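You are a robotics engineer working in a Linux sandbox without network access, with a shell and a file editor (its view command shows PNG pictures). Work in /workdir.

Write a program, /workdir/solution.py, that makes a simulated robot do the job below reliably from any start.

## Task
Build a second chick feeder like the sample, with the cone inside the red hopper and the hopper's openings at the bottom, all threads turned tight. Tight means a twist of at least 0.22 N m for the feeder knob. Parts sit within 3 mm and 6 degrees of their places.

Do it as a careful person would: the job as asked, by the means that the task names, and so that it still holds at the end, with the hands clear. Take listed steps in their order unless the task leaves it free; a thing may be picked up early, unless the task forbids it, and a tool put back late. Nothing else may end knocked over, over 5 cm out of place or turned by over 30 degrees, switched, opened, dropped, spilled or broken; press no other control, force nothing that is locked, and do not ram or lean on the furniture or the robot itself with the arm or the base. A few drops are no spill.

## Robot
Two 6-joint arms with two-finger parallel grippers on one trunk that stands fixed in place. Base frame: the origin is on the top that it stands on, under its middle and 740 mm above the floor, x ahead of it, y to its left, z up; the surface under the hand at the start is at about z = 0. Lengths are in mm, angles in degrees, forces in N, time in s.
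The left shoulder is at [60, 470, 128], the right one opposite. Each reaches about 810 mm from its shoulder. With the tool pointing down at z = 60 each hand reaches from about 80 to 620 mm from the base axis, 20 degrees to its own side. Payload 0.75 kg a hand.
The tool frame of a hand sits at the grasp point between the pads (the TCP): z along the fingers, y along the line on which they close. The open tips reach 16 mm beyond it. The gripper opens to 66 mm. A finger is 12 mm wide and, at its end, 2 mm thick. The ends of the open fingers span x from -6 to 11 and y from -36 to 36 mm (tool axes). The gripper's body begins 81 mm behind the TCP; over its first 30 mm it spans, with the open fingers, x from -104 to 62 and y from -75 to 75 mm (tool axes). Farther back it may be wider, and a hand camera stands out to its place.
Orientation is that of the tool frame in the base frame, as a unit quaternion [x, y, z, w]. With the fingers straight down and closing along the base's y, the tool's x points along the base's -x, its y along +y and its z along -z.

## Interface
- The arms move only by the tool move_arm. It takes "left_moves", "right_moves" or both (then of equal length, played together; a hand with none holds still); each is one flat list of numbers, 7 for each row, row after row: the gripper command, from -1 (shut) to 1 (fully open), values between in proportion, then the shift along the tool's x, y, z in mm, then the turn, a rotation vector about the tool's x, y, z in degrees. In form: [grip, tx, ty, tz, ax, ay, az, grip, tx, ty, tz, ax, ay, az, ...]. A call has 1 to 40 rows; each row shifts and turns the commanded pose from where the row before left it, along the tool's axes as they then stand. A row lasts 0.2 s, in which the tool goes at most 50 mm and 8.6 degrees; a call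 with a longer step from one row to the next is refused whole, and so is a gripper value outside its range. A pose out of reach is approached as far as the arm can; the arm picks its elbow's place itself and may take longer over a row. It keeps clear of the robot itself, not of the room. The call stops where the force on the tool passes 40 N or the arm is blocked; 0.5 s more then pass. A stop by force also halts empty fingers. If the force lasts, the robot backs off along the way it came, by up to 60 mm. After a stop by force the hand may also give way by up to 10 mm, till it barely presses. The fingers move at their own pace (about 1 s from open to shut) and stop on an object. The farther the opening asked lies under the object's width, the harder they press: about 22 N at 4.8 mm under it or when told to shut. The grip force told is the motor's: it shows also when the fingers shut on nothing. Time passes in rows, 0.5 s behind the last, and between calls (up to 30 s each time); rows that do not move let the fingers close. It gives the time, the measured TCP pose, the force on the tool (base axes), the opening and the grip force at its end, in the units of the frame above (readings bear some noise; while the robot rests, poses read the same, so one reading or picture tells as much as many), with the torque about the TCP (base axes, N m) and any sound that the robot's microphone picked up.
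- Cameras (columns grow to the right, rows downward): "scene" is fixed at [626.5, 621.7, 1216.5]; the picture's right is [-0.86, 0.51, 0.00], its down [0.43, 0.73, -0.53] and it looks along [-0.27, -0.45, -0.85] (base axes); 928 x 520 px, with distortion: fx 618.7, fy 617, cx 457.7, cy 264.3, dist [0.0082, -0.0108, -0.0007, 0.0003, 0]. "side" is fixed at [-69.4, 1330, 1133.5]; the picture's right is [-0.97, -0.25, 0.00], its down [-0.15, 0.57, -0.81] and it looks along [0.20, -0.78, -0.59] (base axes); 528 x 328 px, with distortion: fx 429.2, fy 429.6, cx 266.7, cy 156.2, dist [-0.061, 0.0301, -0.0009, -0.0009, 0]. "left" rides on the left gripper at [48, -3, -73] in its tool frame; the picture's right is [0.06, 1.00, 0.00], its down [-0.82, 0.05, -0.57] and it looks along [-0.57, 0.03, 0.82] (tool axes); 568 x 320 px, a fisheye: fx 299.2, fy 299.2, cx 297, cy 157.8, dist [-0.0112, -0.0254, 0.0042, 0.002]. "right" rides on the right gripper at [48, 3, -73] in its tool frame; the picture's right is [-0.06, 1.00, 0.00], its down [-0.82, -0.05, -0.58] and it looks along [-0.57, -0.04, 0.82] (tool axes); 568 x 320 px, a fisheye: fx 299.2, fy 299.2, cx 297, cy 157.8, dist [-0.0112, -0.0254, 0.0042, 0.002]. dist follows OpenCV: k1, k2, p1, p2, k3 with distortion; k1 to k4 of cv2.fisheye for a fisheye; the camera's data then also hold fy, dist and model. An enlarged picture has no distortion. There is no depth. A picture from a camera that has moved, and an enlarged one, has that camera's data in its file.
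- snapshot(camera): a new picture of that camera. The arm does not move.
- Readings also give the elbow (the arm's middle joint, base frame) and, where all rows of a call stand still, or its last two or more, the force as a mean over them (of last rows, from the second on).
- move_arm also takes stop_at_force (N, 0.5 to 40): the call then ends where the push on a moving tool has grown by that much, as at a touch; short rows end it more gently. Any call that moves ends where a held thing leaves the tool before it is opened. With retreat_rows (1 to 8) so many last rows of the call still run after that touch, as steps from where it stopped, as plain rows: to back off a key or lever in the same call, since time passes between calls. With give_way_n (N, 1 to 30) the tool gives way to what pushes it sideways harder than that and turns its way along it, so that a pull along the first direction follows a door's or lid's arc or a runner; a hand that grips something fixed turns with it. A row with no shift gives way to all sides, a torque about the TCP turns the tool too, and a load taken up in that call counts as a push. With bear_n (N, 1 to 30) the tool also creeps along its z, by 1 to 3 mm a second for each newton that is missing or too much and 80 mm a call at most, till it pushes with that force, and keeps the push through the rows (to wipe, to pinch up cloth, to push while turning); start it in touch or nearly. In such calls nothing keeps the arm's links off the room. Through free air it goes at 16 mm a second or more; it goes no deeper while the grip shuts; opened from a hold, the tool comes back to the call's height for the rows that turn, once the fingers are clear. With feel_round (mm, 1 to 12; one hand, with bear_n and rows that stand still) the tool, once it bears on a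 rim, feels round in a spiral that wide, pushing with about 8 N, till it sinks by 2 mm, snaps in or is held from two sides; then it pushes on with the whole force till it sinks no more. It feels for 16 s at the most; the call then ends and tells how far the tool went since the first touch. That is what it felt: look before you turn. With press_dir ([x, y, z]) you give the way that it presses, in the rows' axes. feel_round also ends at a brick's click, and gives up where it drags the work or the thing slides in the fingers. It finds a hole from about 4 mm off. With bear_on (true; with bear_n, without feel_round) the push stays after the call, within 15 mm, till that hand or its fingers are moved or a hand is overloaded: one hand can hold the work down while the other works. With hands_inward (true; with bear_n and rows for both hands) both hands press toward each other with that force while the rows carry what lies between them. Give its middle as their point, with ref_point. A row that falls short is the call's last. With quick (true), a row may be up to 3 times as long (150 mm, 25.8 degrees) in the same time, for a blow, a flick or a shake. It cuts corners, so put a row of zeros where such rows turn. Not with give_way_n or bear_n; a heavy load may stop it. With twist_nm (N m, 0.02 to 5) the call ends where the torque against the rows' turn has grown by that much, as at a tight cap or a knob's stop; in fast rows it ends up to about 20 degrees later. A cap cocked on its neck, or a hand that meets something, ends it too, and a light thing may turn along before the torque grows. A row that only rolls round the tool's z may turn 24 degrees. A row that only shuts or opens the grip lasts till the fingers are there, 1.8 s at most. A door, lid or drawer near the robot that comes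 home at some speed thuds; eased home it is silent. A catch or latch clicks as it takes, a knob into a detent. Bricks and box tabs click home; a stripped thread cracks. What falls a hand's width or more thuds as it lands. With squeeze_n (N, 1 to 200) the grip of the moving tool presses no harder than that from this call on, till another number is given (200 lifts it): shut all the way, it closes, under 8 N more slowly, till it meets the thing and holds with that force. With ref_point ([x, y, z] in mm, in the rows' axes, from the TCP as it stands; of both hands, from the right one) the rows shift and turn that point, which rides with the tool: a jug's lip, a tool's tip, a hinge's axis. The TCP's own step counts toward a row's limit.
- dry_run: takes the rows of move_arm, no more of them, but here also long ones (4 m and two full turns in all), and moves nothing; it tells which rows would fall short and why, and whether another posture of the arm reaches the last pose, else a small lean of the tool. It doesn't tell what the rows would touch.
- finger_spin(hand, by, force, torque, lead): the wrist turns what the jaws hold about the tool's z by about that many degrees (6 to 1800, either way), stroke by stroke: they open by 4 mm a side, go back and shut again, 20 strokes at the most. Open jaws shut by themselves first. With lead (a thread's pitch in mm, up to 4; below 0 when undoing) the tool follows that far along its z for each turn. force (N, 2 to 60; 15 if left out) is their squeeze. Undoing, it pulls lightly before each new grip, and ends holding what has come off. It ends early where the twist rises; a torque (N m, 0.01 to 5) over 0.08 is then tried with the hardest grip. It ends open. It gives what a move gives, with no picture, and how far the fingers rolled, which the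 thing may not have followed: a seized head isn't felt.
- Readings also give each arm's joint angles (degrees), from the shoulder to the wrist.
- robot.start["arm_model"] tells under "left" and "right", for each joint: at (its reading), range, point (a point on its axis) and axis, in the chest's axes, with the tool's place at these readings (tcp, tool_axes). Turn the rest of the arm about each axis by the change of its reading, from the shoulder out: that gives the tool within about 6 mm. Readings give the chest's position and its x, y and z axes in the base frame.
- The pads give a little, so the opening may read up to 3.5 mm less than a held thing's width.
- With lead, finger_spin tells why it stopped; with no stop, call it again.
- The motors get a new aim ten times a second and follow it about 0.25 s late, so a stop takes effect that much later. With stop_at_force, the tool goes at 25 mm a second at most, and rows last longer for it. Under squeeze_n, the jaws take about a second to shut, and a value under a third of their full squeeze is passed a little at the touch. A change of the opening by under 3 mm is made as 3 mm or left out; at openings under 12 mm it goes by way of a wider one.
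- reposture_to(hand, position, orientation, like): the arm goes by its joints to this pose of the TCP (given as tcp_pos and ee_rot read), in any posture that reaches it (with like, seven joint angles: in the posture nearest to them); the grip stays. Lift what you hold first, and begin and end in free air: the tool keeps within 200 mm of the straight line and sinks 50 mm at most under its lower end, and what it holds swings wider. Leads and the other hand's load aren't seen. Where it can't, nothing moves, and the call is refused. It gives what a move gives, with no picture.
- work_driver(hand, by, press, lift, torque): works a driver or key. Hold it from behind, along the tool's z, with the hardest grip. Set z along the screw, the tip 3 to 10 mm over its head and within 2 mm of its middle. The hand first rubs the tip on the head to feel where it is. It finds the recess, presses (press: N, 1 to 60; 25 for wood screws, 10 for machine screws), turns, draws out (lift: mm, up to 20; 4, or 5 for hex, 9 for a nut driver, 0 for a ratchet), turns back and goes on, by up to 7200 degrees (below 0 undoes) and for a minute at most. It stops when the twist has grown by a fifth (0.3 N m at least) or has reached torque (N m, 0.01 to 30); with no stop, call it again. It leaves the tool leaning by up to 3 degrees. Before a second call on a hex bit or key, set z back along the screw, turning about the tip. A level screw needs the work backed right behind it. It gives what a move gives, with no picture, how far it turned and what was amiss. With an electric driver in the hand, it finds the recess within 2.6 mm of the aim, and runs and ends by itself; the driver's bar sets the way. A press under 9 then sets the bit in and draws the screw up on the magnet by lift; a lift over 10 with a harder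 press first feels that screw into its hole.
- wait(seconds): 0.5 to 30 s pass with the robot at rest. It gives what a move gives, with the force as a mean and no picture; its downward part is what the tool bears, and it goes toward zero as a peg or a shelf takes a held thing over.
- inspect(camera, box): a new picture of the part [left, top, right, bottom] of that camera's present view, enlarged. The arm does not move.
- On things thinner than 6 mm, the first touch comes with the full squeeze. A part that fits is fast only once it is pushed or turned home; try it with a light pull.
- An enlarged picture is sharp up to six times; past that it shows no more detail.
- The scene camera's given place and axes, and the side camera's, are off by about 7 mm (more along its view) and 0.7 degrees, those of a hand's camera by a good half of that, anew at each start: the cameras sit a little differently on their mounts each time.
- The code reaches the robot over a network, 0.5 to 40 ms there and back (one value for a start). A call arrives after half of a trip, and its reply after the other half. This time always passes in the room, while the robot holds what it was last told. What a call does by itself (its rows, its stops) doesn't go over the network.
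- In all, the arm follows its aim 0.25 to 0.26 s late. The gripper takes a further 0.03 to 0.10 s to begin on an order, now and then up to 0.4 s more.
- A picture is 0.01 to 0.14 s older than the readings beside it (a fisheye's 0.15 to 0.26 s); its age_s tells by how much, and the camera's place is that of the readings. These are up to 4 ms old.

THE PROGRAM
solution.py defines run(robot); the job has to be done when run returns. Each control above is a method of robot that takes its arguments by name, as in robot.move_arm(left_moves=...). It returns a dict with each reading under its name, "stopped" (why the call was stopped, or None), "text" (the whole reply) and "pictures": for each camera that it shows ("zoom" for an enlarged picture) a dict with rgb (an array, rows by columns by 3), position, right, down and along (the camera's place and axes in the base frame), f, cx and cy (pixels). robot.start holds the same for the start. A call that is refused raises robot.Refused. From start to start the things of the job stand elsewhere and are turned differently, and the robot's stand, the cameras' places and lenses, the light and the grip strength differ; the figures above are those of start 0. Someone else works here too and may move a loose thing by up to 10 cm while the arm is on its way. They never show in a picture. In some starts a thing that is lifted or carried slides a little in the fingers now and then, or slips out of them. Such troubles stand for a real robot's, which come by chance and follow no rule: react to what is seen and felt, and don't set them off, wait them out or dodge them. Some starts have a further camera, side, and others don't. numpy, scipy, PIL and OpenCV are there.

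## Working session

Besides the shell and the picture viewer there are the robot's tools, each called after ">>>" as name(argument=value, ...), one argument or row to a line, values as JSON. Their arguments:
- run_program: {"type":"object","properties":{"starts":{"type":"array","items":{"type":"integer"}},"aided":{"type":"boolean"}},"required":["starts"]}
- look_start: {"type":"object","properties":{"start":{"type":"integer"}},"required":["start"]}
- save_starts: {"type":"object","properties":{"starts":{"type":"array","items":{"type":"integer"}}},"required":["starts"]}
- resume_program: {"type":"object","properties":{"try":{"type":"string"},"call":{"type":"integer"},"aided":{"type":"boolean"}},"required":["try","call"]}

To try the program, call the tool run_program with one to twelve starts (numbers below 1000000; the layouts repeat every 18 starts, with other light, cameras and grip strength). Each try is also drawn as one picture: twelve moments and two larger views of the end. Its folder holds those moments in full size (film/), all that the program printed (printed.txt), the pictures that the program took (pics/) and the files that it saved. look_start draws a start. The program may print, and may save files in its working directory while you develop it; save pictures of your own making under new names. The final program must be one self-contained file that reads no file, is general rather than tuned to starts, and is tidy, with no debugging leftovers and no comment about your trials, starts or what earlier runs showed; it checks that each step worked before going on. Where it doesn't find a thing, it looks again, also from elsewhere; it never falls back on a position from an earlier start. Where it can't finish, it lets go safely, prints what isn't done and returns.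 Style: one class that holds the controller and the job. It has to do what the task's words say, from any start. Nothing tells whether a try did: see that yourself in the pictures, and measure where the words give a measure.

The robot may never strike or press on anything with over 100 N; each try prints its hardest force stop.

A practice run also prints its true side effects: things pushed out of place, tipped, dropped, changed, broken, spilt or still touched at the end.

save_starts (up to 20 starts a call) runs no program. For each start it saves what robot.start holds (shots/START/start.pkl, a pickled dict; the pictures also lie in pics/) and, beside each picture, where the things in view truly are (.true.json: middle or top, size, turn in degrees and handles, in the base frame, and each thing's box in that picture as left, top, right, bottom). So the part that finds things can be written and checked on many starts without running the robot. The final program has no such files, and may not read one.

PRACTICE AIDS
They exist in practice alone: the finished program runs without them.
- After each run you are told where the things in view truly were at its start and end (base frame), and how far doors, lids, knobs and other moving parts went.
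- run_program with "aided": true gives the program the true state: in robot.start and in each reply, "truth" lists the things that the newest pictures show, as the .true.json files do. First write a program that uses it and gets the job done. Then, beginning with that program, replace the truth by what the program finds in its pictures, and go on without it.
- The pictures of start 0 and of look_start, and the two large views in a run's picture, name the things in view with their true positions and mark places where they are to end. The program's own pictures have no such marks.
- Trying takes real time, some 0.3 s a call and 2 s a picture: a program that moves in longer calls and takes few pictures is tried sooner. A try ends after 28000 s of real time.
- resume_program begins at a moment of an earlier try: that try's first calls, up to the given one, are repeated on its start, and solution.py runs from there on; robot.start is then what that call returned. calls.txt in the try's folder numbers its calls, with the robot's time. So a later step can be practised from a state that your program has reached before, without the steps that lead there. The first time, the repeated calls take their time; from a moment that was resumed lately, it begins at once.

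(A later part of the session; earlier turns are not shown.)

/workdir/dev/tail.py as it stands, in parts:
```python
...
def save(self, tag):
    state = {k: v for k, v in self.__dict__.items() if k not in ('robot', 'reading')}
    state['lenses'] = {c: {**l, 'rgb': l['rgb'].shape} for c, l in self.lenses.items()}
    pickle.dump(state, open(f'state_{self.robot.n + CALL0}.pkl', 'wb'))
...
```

>>> run_program(
  starts=[128,129,130,131,132,133,134,135,136,137,138,139],
)

```text
start 128: the program ran to its end; ended at 1123 s after 715 calls; force stops 0; side effects: none; picture: runs/061_start128/film.png
truly, at the start (base frame, mm): feeder dish middle [315.0, 35.0, 83.0], turned -158.0 degrees; guard bar middle [313.0, 325.0, 51.0], turned -90.0 degrees; guard bar middle [313.0, 275.0, 51.0], turned -90.0 degrees; guard bar middle [313.0, 225.0, 51.0], turned -90.0 degrees; guard bar middle [313.0, 175.0, 51.0], turned -90.0 degrees; guard bar middle [257.0, 300.0, 51.0], turned -90.0 degrees; guard bar middle [257.0, 250.0, 51.0], turned -90.0 degrees; guard bar middle [257.0, 200.0, 51.0], turned -90.0 degrees; spreader cone middle [437.0, 209.0, 24.0], turned -30.0 degrees; guard ring middle [340.0, -353.0, 6.0], turned -91.0 degrees; hopper tube middle [136.0, 163.0, 63.0], turned -101.0 degrees; hopper lid middle [299.0, -159.0, 12.0], turned 77.0 degrees; feeder knob middle [439.0, -139.0, 16.0], turned 159.0 degrees; sample feeder middle [620.0, 140.0, 91.0], turned -80.0 degrees; sample sign middle [610.0, -90.0, 30.0], turned -94.0 degrees
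truly, at the end (base frame, mm): feeder dish middle [306.0, 41.0, 83.0], turned 51.0 degrees; guard bar middle [292.0, 109.0, 59.0], turned 147.0 degrees; guard bar middle [349.0, 95.0, 59.0], turned 168.0 degrees; guard bar middle [376.0, 41.0, 59.0], turned 114.0 degrees; guard bar middle [349.0, -13.0, 59.0], turned 113.0 degrees; guard bar middle [244.0, 72.0, 59.0], turned 79.0 degrees; guard bar middle [244.0, 11.0, 59.0], turned 141.0 degrees; guard bar middle [291.0, -26.0, 59.0], turned 77.0 degrees; spreader cone middle [306.0, 41.0, 34.0], turned -130.0 degrees; guard ring middle [306.0, 40.0, 96.0], turned 154.0 degrees; hopper tube middle [306.0, 41.0, 72.0], turned 127.0 degrees; hopper lid middle [306.0, 41.0, 139.0], turned -41.0 degrees; feeder knob middle [306.0, 41.0, 166.0], turned -61.0 degrees
The feeder is built and its knob is tight.

start 129: the program ran to its end; ended at 1274 s after 787 calls; force stops 0; side effects: none; picture: runs/061_start129/film.png
truly, at the start (base frame, mm): feeder dish middle [277.0, -94.0, 83.0], turned 60.0 degrees; guard bar middle [263.0, 275.0, 51.0], turned -90.0 degrees; guard bar middle [263.0, 225.0, 51.0], turned -90.0 degrees; guard bar middle [263.0, 175.0, 51.0], turned -90.0 degrees; guard bar middle [263.0, 125.0, 51.0], turned -90.0 degrees; guard bar middle [207.0, 250.0, 51.0], turned -90.0 degrees; guard bar middle [207.0, 200.0, 51.0], turned -90.0 degrees; guard bar middle [207.0, 150.0, 51.0], turned -90.0 degrees; spreader cone middle [422.0, 143.0, 24.0], turned 139.0 degrees; guard ring middle [245.0, -361.0, 6.0], turned 97.0 degrees; hopper tube middle [103.0, 304.0, 63.0], turned -121.0 degrees; hopper lid middle [441.0, -265.0, 12.0], turned 61.0 degrees; feeder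 knob middle [455.0, -153.0, 16.0], turned -115.0 degrees; sample feeder middle [570.0, 90.0, 91.0], turned -80.0 degrees; sample sign middle [560.0, -140.0, 30.0], turned -94.0 degrees
truly, at the end (base frame, mm): feeder dish middle [185.0, -32.0, 83.0], turned 23.0 degrees; guard bar middle [117.0, -29.0, 59.0], turned -179.0 degrees; guard bar middle [145.0, 24.0, 59.0], turned -114.0 degrees; guard bar middle [204.0, 34.0, 59.0], turned -163.0 degrees; guard bar middle [140.0, -84.0, 59.0], turned -142.0 degrees; guard bar middle [198.0, -100.0, 59.0], turned 145.0 degrees; guard bar middle [246.0, -65.0, 59.0], turned -90.0 degrees; guard bar middle [249.0, -5.0, 59.0], turned -147.0 degrees; spreader cone middle [185.0, -33.0, 34.0], turned 106.0 degrees; guard ring middle [186.0, -32.0, 96.0], turned 126.0 degrees; hopper tube middle [185.0, -33.0, 72.0], turned -174.0 degrees; hopper lid middle [185.0, -32.0, 139.0], turned 55.0 degrees; feeder knob middle [185.0, -32.0, 166.0], turned -147.0 degrees
The feeder is built and its knob is tight.

start 130: the program ran to its end; ended at 1150 s after 718 calls; force stops 0; side effects: none; picture: runs/061_start130/film.png
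truly, at the start (base frame, mm): feeder dish middle [213.0, -11.0, 83.0], turned -45.0 degrees; guard bar middle [263.0, 325.0, 51.0], turned -90.0 degrees; guard bar middle [263.0, 275.0, 51.0], turned -90.0 degrees; guard bar middle [263.0, 225.0, 51.0], turned -90.0 degrees; guard bar middle [263.0, 175.0, 51.0], turned -90.0 degrees; guard bar middle [207.0, 300.0, 51.0], turned -90.0 degrees; guard bar middle [207.0, 250.0, 51.0], turned -90.0 degrees; guard bar middle [207.0, 200.0, 51.0], turned -90.0 degrees; spreader cone middle [372.0, 177.0, 24.0], turned 70.0 degrees; guard ring middle [254.0, -295.0, 6.0], turned -90.0 degrees; hopper tube middle [421.0, 333.0, 63.0], turned 12.0 degrees; hopper lid middle [456.0, -158.0, 12.0], turned 166.0 degrees; feeder knob middle [409.0, 15.0, 16.0], turned -31.0 degrees; sample sign middle [560.0, -90.0, 30.0], turned -94.0 degrees; sample feeder middle [570.0, 140.0, 91.0], turned -80.0 degrees
truly, at the end (base frame, mm): feeder dish middle [210.0, 0.0, 83.0], turned 150.0 degrees; guard bar middle [150.0, 34.0, 59.0], turned 91.0 degrees; guard bar middle [146.0, -25.0, 59.0], turned 130.0 degrees; guard bar middle [190.0, -66.0, 59.0], turned 75.0 degrees; guard bar middle [249.0, -57.0, 59.0], turned 89.0 degrees; guard bar middle [199.0, 68.0, 59.0], turned 82.0 degrees; guard bar middle [257.0, 51.0, 59.0], turned 54.0 degrees; guard bar middle [279.0, -5.0, 59.0], turned 116.0 degrees; spreader cone middle [209.0, 0.0, 34.0], turned 164.0 degrees; guard ring middle [210.0, 0.0, 96.0], turned 151.0 degrees; hopper tube middle [209.0, 0.0, 72.0], turned 162.0 degrees; hopper lid middle [209.0, 1.0, 139.0], turned 40.0 degrees; feeder knob middle [210.0, 0.0, 166.0], turned 131.0 degrees; oyster shell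 tin middle [648.0, 323.0, 593.0], turned -80.0 degrees
The feeder is built and its knob is tight.

start 131: the program ran to its end; ended at 1162 s after 713 calls; force stops 0; side effects: none; picture: runs/061_start131/film.png
truly, at the start (base frame, mm): feeder dish middle [297.0, 47.0, 83.0], turned -32.0 degrees; guard bar middle [313.0, 375.0, 51.0], turned -90.0 degrees; guard bar middle [313.0, 325.0, 51.0], turned -90.0 degrees; guard bar middle [313.0, 275.0, 51.0], turned -90.0 degrees; guard bar middle [313.0, 225.0, 51.0], turned -90.0 degrees; guard bar middle [257.0, 350.0, 51.0], turned -90.0 degrees; guard bar middle [257.0, 300.0, 51.0], turned -90.0 degrees; guard bar middle [257.0, 250.0, 51.0], turned -90.0 degrees; spreader cone middle [449.0, 214.0, 24.0], turned -46.0 degrees; guard ring middle [330.0, -215.0, 6.0], turned 112.0 degrees; hopper tube middle [401.0, 344.0, 63.0], turned -109.0 degrees; hopper lid middle [510.0, 18.0, 12.0], turned 36.0 degrees; feeder knob middle [521.0, -134.0, 16.0], turned -129.0 degrees; sample feeder middle [620.0, 190.0, 91.0], turned -80.0 degrees; sample sign middle [610.0, -40.0, 30.0], turned -94.0 degrees
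truly, at the end (base frame, mm): feeder dish middle [276.0, 57.0, 83.0], turned 158.0 degrees; guard bar middle [316.0, 113.0, 59.0], turned 55.0 degrees; guard bar middle [216.0, 23.0, 59.0], turned 168.0 degrees; guard bar middle [265.0, -12.0, 59.0], turned 70.0 degrees; guard bar middle [323.0, 5.0, 59.0], turned 82.0 degrees; guard bar middle [258.0, 123.0, 59.0], turned 109.0 degrees; guard bar middle [213.0, 83.0, 59.0], turned 84.0 degrees; guard bar middle [346.0, 61.0, 59.0], turned 117.0 degrees; spreader cone middle [277.0, 56.0, 34.0], turned 69.0 degrees; guard ring middle [277.0, 56.0, 96.0], turned 3.0 degrees; hopper tube middle [277.0, 55.0, 72.0], turned 41.0 degrees; hopper lid middle [277.0, 56.0, 139.0], turned -135.0 degrees; feeder knob middle [276.0, 57.0, 166.0], turned 161.0 degrees
The feeder is built and its knob is tight.

start 132: the program ran to its end; ended at 1175 s after 722 calls; force stops 0; side effects: none; picture: runs/061_start132/film.png
truly, at the start (base frame, mm): feeder dish middle [227.0, 48.0, 83.0], turned -88.0 degrees; guard bar middle [313.0, 425.0, 51.0], turned -90.0 degrees; guard bar middle [313.0, 375.0, 51.0], turned -90.0 degrees; guard bar middle [313.0, 325.0, 51.0], turned -90.0 degrees; guard bar middle [313.0, 275.0, 51.0], turned -90.0 degrees; guard bar middle [257.0, 400.0, 51.0], turned -90.0 degrees; guard bar middle [257.0, 350.0, 51.0], turned -90.0 degrees; guard bar middle [257.0, 300.0, 51.0], turned -90.0 degrees; spreader cone middle [418.0, 226.0, 24.0], turned -173.0 degrees; guard ring middle [411.0, -294.0, 6.0], turned 19.0 degrees; hopper tube middle [137.0, 331.0, 63.0], turned 161.0 degrees; hopper lid middle [415.0, 68.0, 12.0], turned -77.0 degrees; feeder knob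 middle [523.0, 20.0, 16.0], turned -76.0 degrees; sample sign middle [610.0, 10.0, 30.0], turned -94.0 degrees; sample feeder middle [620.0, 240.0, 91.0], turned -80.0 degrees
truly, at the end (base frame, mm): feeder dish middle [219.0, 52.0, 83.0], turned -118.0 degrees; guard bar middle [151.0, 39.0, 59.0], turned -171.0 degrees; guard bar middle [167.0, 97.0, 59.0], turned -116.0 degrees; guard bar middle [274.0, 93.0, 59.0], turned -138.0 degrees; guard bar middle [221.0, 121.0, 59.0], turned -154.0 degrees; guard bar middle [187.0, -9.0, 59.0], turned -112.0 degrees; guard bar middle [246.0, -11.0, 59.0], turned -124.0 degrees; guard bar middle [285.0, 34.0, 59.0], turned -95.0 degrees; spreader cone middle [219.0, 51.0, 34.0], turned 155.0 degrees; guard ring middle [219.0, 53.0, 96.0], turned 36.0 degrees; hopper tube middle [219.0, 52.0, 72.0], turned 124.0 degrees; hopper lid middle [219.0, 53.0, 139.0], turned -129.0 degrees; feeder knob middle [219.0, 52.0, 166.0], turned 180.0 degrees
The feeder is built and its knob is tight.

start 133: the program ran to its end; ended at 1182 s after 746 calls; force stops 0; side effects: none; picture: runs/061_start133/film.png
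truly, at the start (base frame, mm): feeder dish middle [359.0, 39.0, 83.0], turned -66.0 degrees; guard bar middle [313.0, 375.0, 51.0], turned -90.0 degrees; guard bar middle [313.0, 325.0, 51.0], turned -90.0 degrees; guard bar middle [313.0, 275.0, 51.0], turned -90.0 degrees; guard bar middle [313.0, 225.0, 51.0], turned -90.0 degrees; guard bar middle [257.0, 350.0, 51.0], turned -90.0 degrees; guard bar middle [257.0, 300.0, 51.0], turned -90.0 degrees; guard bar middle [257.0, 250.0, 51.0], turned -90.0 degrees; spreader cone middle [408.0, 203.0, 24.0], turned 2.0 degrees; guard ring middle [294.0, -259.0, 6.0], turned 142.0 degrees; hopper tube middle [407.0, 362.0, 63.0], turned -98.0 degrees; hopper lid middle [594.0, -230.0, 12.0], turned -130.0 degrees; feeder knob middle [528.0, 51.0, 16.0], turned 100.0 degrees; sample feeder middle [620.0, 190.0, 91.0], turned -80.0 degrees; sample sign middle [610.0, -40.0, 30.0], turned -94.0 degrees
truly, at the end (base frame, mm): feeder dish middle [324.0, 65.0, 83.0], turned -119.0 degrees; guard bar middle [256.0, 54.0, 59.0], turned -166.0 degrees; guard bar middle [390.0, 46.0, 59.0], turned -85.0 degrees; guard bar middle [380.0, 105.0, 59.0], turned -153.0 degrees; guard bar middle [328.0, 134.0, 59.0], turned -156.0 degrees; guard bar middle [291.0, 5.0, 59.0], turned -109.0 degrees; guard bar middle [351.0, 1.0, 59.0], turned -135.0 degrees; guard bar middle [273.0, 111.0, 59.0], turned -110.0 degrees; spreader cone middle [324.0, 65.0, 34.0], turned -9.0 degrees; guard ring middle [325.0, 65.0, 96.0], turned 138.0 degrees; hopper tube middle [324.0, 65.0, 72.0], turned 173.0 degrees; hopper lid middle [324.0, 64.0, 139.0], turned -144.0 degrees; feeder knob middle [324.0, 65.0, 166.0], turned 6.0 degrees
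The feeder is built and its knob is tight.

start 134: the program ran to its end; ended at 1081 s after 695 calls; force stops 0; side effects: none; picture: runs/061_start134/film.png
truly, at the start (base frame, mm): feeder dish middle [244.0, -47.0, 83.0], turned -97.0 degrees; guard bar middle [263.0, 325.0, 51.0], turned -90.0 degrees; guard bar middle [263.0, 275.0, 51.0], turned -90.0 degrees; guard bar middle [263.0, 225.0, 51.0], turned -90.0 degrees; guard bar middle [263.0, 175.0, 51.0], turned -90.0 degrees; guard bar middle [207.0, 300.0, 51.0], turned -90.0 degrees; guard bar middle [207.0, 250.0, 51.0], turned -90.0 degrees; guard bar middle [207.0, 200.0, 51.0], turned -90.0 degrees; spreader cone middle [377.0, 222.0, 24.0], turned 83.0 degrees; guard ring middle [316.0, -312.0, 6.0], turned -95.0 degrees; hopper tube middle [121.0, 173.0, 63.0], turned 104.0 degrees; hopper lid middle [461.0, -39.0, 12.0], turned -126.0 degrees; feeder knob middle [452.0, -259.0, 16.0], turned 73.0 degrees; sample feeder middle [570.0, 140.0, 91.0], turned -80.0 degrees; sample sign middle [560.0, -90.0, 30.0], turned -94.0 degrees
truly, at the end (base frame, mm): feeder dish middle [246.0, -49.0, 83.0], turned -169.0 degrees; guard bar middle [193.0, -5.0, 59.0], turned -173.0 degrees; guard bar middle [248.0, 19.0, 59.0], turned -148.0 degrees; guard bar middle [301.0, -8.0, 59.0], turned -177.0 degrees; guard bar middle [215.0, -111.0, 59.0], turned -178.0 degrees; guard bar middle [274.0, -113.0, 59.0], turned 171.0 degrees; guard bar middle [313.0, -67.0, 59.0], turned 162.0 degrees; guard bar middle [178.0, -63.0, 59.0], turned 179.0 degrees; spreader cone middle [246.0, -50.0, 34.0], turned -8.0 degrees; guard ring middle [247.0, -50.0, 96.0], turned -66.0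 degrees; hopper tube middle [246.0, -51.0, 72.0], turned 46.0 degrees; hopper lid middle [246.0, -50.0, 139.0], turned -178.0 degrees; feeder knob middle [246.0, -49.0, 166.0], turned 27.0 degrees; oyster shell tin middle [648.0, 323.0, 593.0], turned -80.0 degrees
The feeder is built and its knob is tight.

start 135: the program ran to its end; ended at 1271 s after 783 calls; force stops 0; side effects: none; picture: runs/061_start135/film.png
truly, at the start (base frame, mm): feeder dish middle [381.0, 58.0, 83.0], turned -179.0 degrees; guard bar middle [313.0, 375.0, 51.0], turned -90.0 degrees; guard bar middle [313.0, 325.0, 51.0], turned -90.0 degrees; guard bar middle [313.0, 275.0, 51.0], turned -90.0 degrees; guard bar middle [313.0, 225.0, 51.0], turned -90.0 degrees; guard bar middle [257.0, 350.0, 51.0], turned -90.0 degrees; guard bar middle [257.0, 300.0, 51.0], turned -90.0 degrees; guard bar middle [257.0, 250.0, 51.0], turned -90.0 degrees; spreader cone middle [417.0, 208.0, 24.0], turned 85.0 degrees; guard ring middle [259.0, -184.0, 6.0], turned -7.0 degrees; hopper tube middle [406.0, 315.0, 63.0], turned -87.0 degrees; hopper lid middle [228.0, 137.0, 12.0], turned 25.0 degrees; feeder knob middle [504.0, -63.0, 16.0], turned -93.0 degrees; sample sign middle [610.0, -40.0, 30.0], turned -94.0 degrees; sample feeder middle [620.0, 190.0, 91.0], turned -80.0 degrees
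truly, at the end (base frame, mm): feeder dish middle [209.0, -9.0, 83.0], turned 54.0 degrees; guard bar middle [197.0, -77.0, 59.0], turned -162.0 degrees; guard bar middle [190.0, 58.0, 59.0], turned 138.0 degrees; guard bar middle [250.0, 47.0, 59.0], turned 171.0 degrees; guard bar middle [278.0, -6.0, 59.0], turned 137.0 degrees; guard bar middle [148.0, -42.0, 59.0], turned 144.0 degrees; guard bar middle [146.0, 18.0, 59.0], turned 127.0 degrees; guard bar middle [254.0, -61.0, 59.0], turned 120.0 degrees; spreader cone middle [209.0, -10.0, 34.0], turned -42.0 degrees; guard ring middle [210.0, -10.0, 96.0], turned -49.0 degrees; hopper tube middle [209.0, -10.0, 72.0], turned 123.0 degrees; hopper lid middle [209.0, -9.0, 139.0], turned -88.0 degrees; feeder knob middle [209.0, -9.0, 166.0], turned 155.0 degrees
Setback: the cone isn't where it was.
Setback: the knob isn't between the fingers any more.
The feeder is built and its knob is tight.

start 136: the program ran to its end; ended at 1262 s after 772 calls; force stops 0; side effects: none; picture: runs/061_start136/film.png
truly, at the start (base frame, mm): feeder dish middle [279.0, -79.0, 83.0], turned 8.0 degrees; guard bar middle [313.0, 275.0, 51.0], turned -90.0 degrees; guard bar middle [313.0, 225.0, 51.0], turned -90.0 degrees; guard bar middle [313.0, 175.0, 51.0], turned -90.0 degrees; guard bar middle [313.0, 125.0, 51.0], turned -90.0 degrees; guard bar middle [257.0, 250.0, 51.0], turned -90.0 degrees; guard bar middle [257.0, 200.0, 51.0], turned -90.0 degrees; guard bar middle [257.0, 150.0, 51.0], turned -90.0 degrees; spreader cone middle [475.0, 104.0, 24.0], turned 21.0 degrees; guard ring middle [240.0, -311.0, 6.0], turned -141.0 degrees; hopper tube middle [441.0, 198.0,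 63.0], turned 117.0 degrees; hopper lid middle [447.0, -383.0, 12.0], turned 161.0 degrees; feeder knob middle [481.0, -138.0, 16.0], turned -81.0 degrees; sample sign middle [610.0, -140.0, 30.0], turned -94.0 degrees; sample feeder middle [620.0, 90.0, 91.0], turned -80.0 degrees
truly, at the end (base frame, mm): feeder dish middle [189.0, -18.0, 83.0], turned 83.0 degrees; guard bar middle [211.0, -83.0, 59.0], turned -71.0 degrees; guard bar middle [152.0, -76.0, 59.0], turned -6.0 degrees; guard bar middle [120.0, -26.0, 59.0], turned -53.0 degrees; guard bar middle [254.0, -41.0, 59.0], turned -39.0 degrees; guard bar middle [247.0, 19.0, 59.0], turned -108.0 degrees; guard bar middle [197.0, 51.0, 59.0], turned -100.0 degrees; guard bar middle [140.0, 31.0, 59.0], turned -40.0 degrees; spreader cone middle [189.0, -18.0, 34.0], turned -39.0 degrees; guard ring middle [188.0, -18.0, 96.0], turned -19.0 degrees; hopper tube middle [189.0, -18.0, 72.0], turned 142.0 degrees; hopper lid middle [189.0, -18.0, 139.0], turned -77.0 degrees; feeder knob middle [189.0, -18.0, 166.0], turned 3.0 degrees
The feeder is built and its knob is tight.

start 137: the program ran to its end; ended at 1154 s after 744 calls; force stops 0; side effects: none; picture: runs/061_start137/film.png
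truly, at the start (base frame, mm): feeder dish middle [276.0, 35.0, 83.0], turned 8.0 degrees; guard bar middle [313.0, 325.0, 51.0], turned -90.0 degrees; guard bar middle [313.0, 275.0, 51.0], turned -90.0 degrees; guard bar middle [313.0, 225.0, 51.0], turned -90.0 degrees; guard bar middle [313.0, 175.0, 51.0], turned -90.0 degrees; guard bar middle [257.0, 300.0, 51.0], turned -90.0 degrees; guard bar middle [257.0, 250.0, 51.0], turned -90.0 degrees; guard bar middle [257.0, 200.0, 51.0], turned -90.0 degrees; spreader cone middle [435.0, 246.0, 24.0], turned -178.0 degrees; guard ring middle [179.0, -248.0, 6.0], turned 166.0 degrees; hopper tube middle [96.0, 228.0, 63.0], turned 173.0 degrees; hopper lid middle [435.0, -22.0, 12.0], turned -96.0 degrees; feeder knob middle [329.0, -313.0, 16.0], turned 163.0 degrees; sample feeder middle [620.0, 140.0, 91.0], turned -80.0 degrees; sample sign middle [610.0, -90.0, 30.0], turned -94.0 degrees
truly, at the end (base frame, mm): feeder dish middle [277.0, 55.0, 83.0], turned 34.0 degrees; guard bar middle [302.0, -9.0, 59.0], turned -73.0 degrees; guard bar middle [242.0, -5.0, 59.0], turned -127.0 degrees; guard bar middle [209.0, 45.0, 59.0], turned -61.0 degrees; guard bar middle [227.0, 102.0, 59.0], turned -75.0 degrees; guard bar middle [343.0, 34.0, 59.0], turned -85.0 degrees; guard bar middle [334.0, 94.0, 59.0], turned -28.0 degrees; guard bar middle [283.0, 124.0, 59.0], turned -95.0 degrees; spreader cone middle [277.0, 56.0, 34.0], turned -177.0 degrees; guard ring middle [277.0, 56.0, 96.0], turned -172.0 degrees; hopper tube middle [278.0, 56.0, 72.0], turned -143.0 degrees; hopper lid middle [278.0, 55.0, 139.0], turned -101.0 degrees; feeder knob middle [277.0, 55.0, 166.0], turned 150.0 degrees
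The feeder is built and its knob is tight.

start 138: the program ran to its end; ended at 1414 s after 862 calls; force stops 0; side effects: none; picture: runs/061_start138/film.png
truly, at the start (base frame, mm): feeder dish middle [324.0, 13.0, 83.0], turned 121.0 degrees; guard bar middle [313.0, 325.0, 51.0], turned -90.0 degrees; guard bar middle [313.0, 275.0, 51.0], turned -90.0 degrees; guard bar middle [313.0, 225.0, 51.0], turned -90.0 degrees; guard bar middle [313.0, 175.0, 51.0], turned -90.0 degrees; guard bar middle [257.0, 300.0, 51.0], turned -90.0 degrees; guard bar middle [257.0, 250.0, 51.0], turned -90.0 degrees; guard bar middle [257.0, 200.0, 51.0], turned -90.0 degrees; spreader cone middle [480.0, 320.0, 24.0], turned 129.0 degrees; guard ring middle [228.0, -245.0, 6.0], turned -99.0 degrees; hopper tube middle [219.0, 373.0, 63.0], turned 88.0 degrees; hopper lid middle [522.0, -334.0, 12.0], turned -121.0 degrees; feeder knob middle [504.0, -55.0, 16.0], turned -9.0 degrees; sample feeder middle [620.0, 140.0, 91.0], turned -80.0 degrees; sample sign middle [610.0, -90.0, 30.0], turned -94.0 degrees
truly, at the end (base frame, mm): feeder dish middle [261.0, 29.0, 83.0], turned -18.0 degrees; guard bar middle [211.0, 77.0, 59.0], turned 142.0 degrees; guard bar middle [267.0, 97.0, 59.0], turned 88.0 degrees; guard bar middle [318.0, 66.0, 59.0], turned 153.0 degrees; guard bar middle [327.0, 7.0, 59.0], turned 130.0 degrees; guard bar middle [192.0, 20.0, 59.0], turned 114.0 degrees; guard bar middle [225.0, -30.0, 59.0], turned 170.0 degrees; guard bar middle [284.0, -36.0, 59.0], turned 103.0 degrees; spreader cone middle [261.0, 28.0, 34.0], turned -2.0 degrees; guard ring middle [261.0, 28.0, 96.0], turned 136.0 degrees; hopper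 tube middle [262.0, 28.0, 72.0], turned -79.0 degrees; hopper lid middle [261.0, 28.0, 139.0], turned 157.0 degrees; feeder knob middle [261.0, 29.0, 166.0], turned 172.0 degrees
Setback: the cone isn't where it was.
Setback: the lid isn't between the fingers any more.
The feeder is built and its knob is tight.

start 139: the program ran to its end; ended at 1197 s after 707 calls; force stops 0; side effects: none; picture: runs/061_start139/film.png
truly, at the start (base frame, mm): feeder dish middle [98.0, -186.0, 83.0], turned -71.0 degrees; guard bar middle [263.0, 175.0, 51.0], turned -90.0 degrees; guard bar middle [263.0, 125.0, 51.0], turned -90.0 degrees; guard bar middle [263.0, 75.0, 51.0], turned -90.0 degrees; guard bar middle [263.0, 25.0, 51.0], turned -90.0 degrees; guard bar middle [207.0, 150.0, 51.0], turned -90.0 degrees; guard bar middle [207.0, 100.0, 51.0], turned -90.0 degrees; guard bar middle [207.0, 50.0, 51.0], turned -90.0 degrees; spreader cone middle [409.0, 41.0, 24.0], turned 169.0 degrees; guard ring middle [341.0, -537.0, 6.0], turned -19.0 degrees; hopper tube middle [347.0, 196.0, 63.0], turned 133.0 degrees; hopper lid middle [287.0, -89.0, 12.0], turned 100.0 degrees; feeder knob middle [341.0, -255.0, 16.0], turned 102.0 degrees; sample feeder middle [570.0, -10.0, 91.0], turned -80.0 degrees; sample sign middle [560.0, -240.0, 30.0], turned -94.0 degrees
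truly, at the end (base frame, mm): feeder dish middle [146.0, -113.0, 83.0], turned -87.0 degrees; guard bar middle [113.0, -53.0, 59.0], turned -100.0 degrees; guard bar middle [173.0, -50.0, 59.0], turned -120.0 degrees; guard bar middle [202.0, -153.0, 59.0], turned -62.0 degrees; guard bar middle [149.0, -181.0, 59.0], turned -96.0 degrees; guard bar middle [213.0, -94.0, 59.0], turned -147.0 degrees; guard bar middle [78.0, -100.0, 59.0], turned -118.0 degrees; guard bar middle [94.0, -158.0, 59.0], turned -94.0 degrees; spreader cone middle [146.0, -113.0, 34.0], turned -118.0 degrees; guard ring middle [146.0, -112.0, 96.0], turned 170.0 degrees; hopper tube middle [146.0, -111.0, 72.0], turned 71.0 degrees; hopper lid middle [146.0, -112.0, 139.0], turned 24.0 degrees; feeder knob middle [146.0, -113.0, 166.0], turned 121.0 degrees; sample sign middle [560.0, -240.0, 30.0], turned -94.0 degrees
Setback: the ring isn't where it was.
The feeder is built and its knob is tight.
```

```bash
cd /workdir; cat > dev/r6.py <<'E'
import glob,sys,numpy as np
from PIL import Image, ImageDraw
runs=sorted(glob.glob(f'runs/{sys.argv[1]}_*')); im=Image.new('RGB',(1860,250*4))
def red(p):
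    a=np.array(Image.open(p).convert('RGB').resize((100,100))).astype(float)+4
    return ((a[...,0]>2.1*a[...,1])&(a[...,0]>50)&(a[...,2]>0.55*a[...,1]))[:,25:75].mean()
for i,d in enumerate(runs):
    z=sorted(glob.glob(d+'/pics/*_zoom.png'),key=lambda p:int(p.split('/')[-1].split('_')[0]))[-55:]
    a=Image.open(max(z,key=red)).convert('RGB'); a.thumbnail((250,250)); ImageDraw.Draw(a).text((2,2),d[-3:],fill='cyan')
    e=Image.open(d+'/film.png').convert('RGB').crop((960,410,1230,590)).resize((370,247),Image.LANCZOS)
    f=sorted(glob.glob(d+'/film/*'))
    if i==0: print([x.split('/')[-1] for x in f])
    g=[x for x in f if Image.open(x).size==Image.open(f[0]).size]
    e=Image.open(g[11] if len(g)>11 else g[-1]).convert('RGB'); w,h=e.size; e=e.crop((0,0,int(.75*w),int(.89*h))).resize((370,247),Image.LANCZOS)
    im.paste(a,(i%3*620,i//3*250)); im.paste(e,(i%3*620+250,i//3*250))
im.save('v/m.png')
E
python3 dev/r6.py 061
```

```text
['00_0s.png', '01_45s.png', '02_88s.png', '03_137s.png', '04_193s.png', '05_275s.png', '06_381s.png', '07_524s.png', '08_721s.png', '09_843s.png', '10_992s.png', '11_1123s.png']
```

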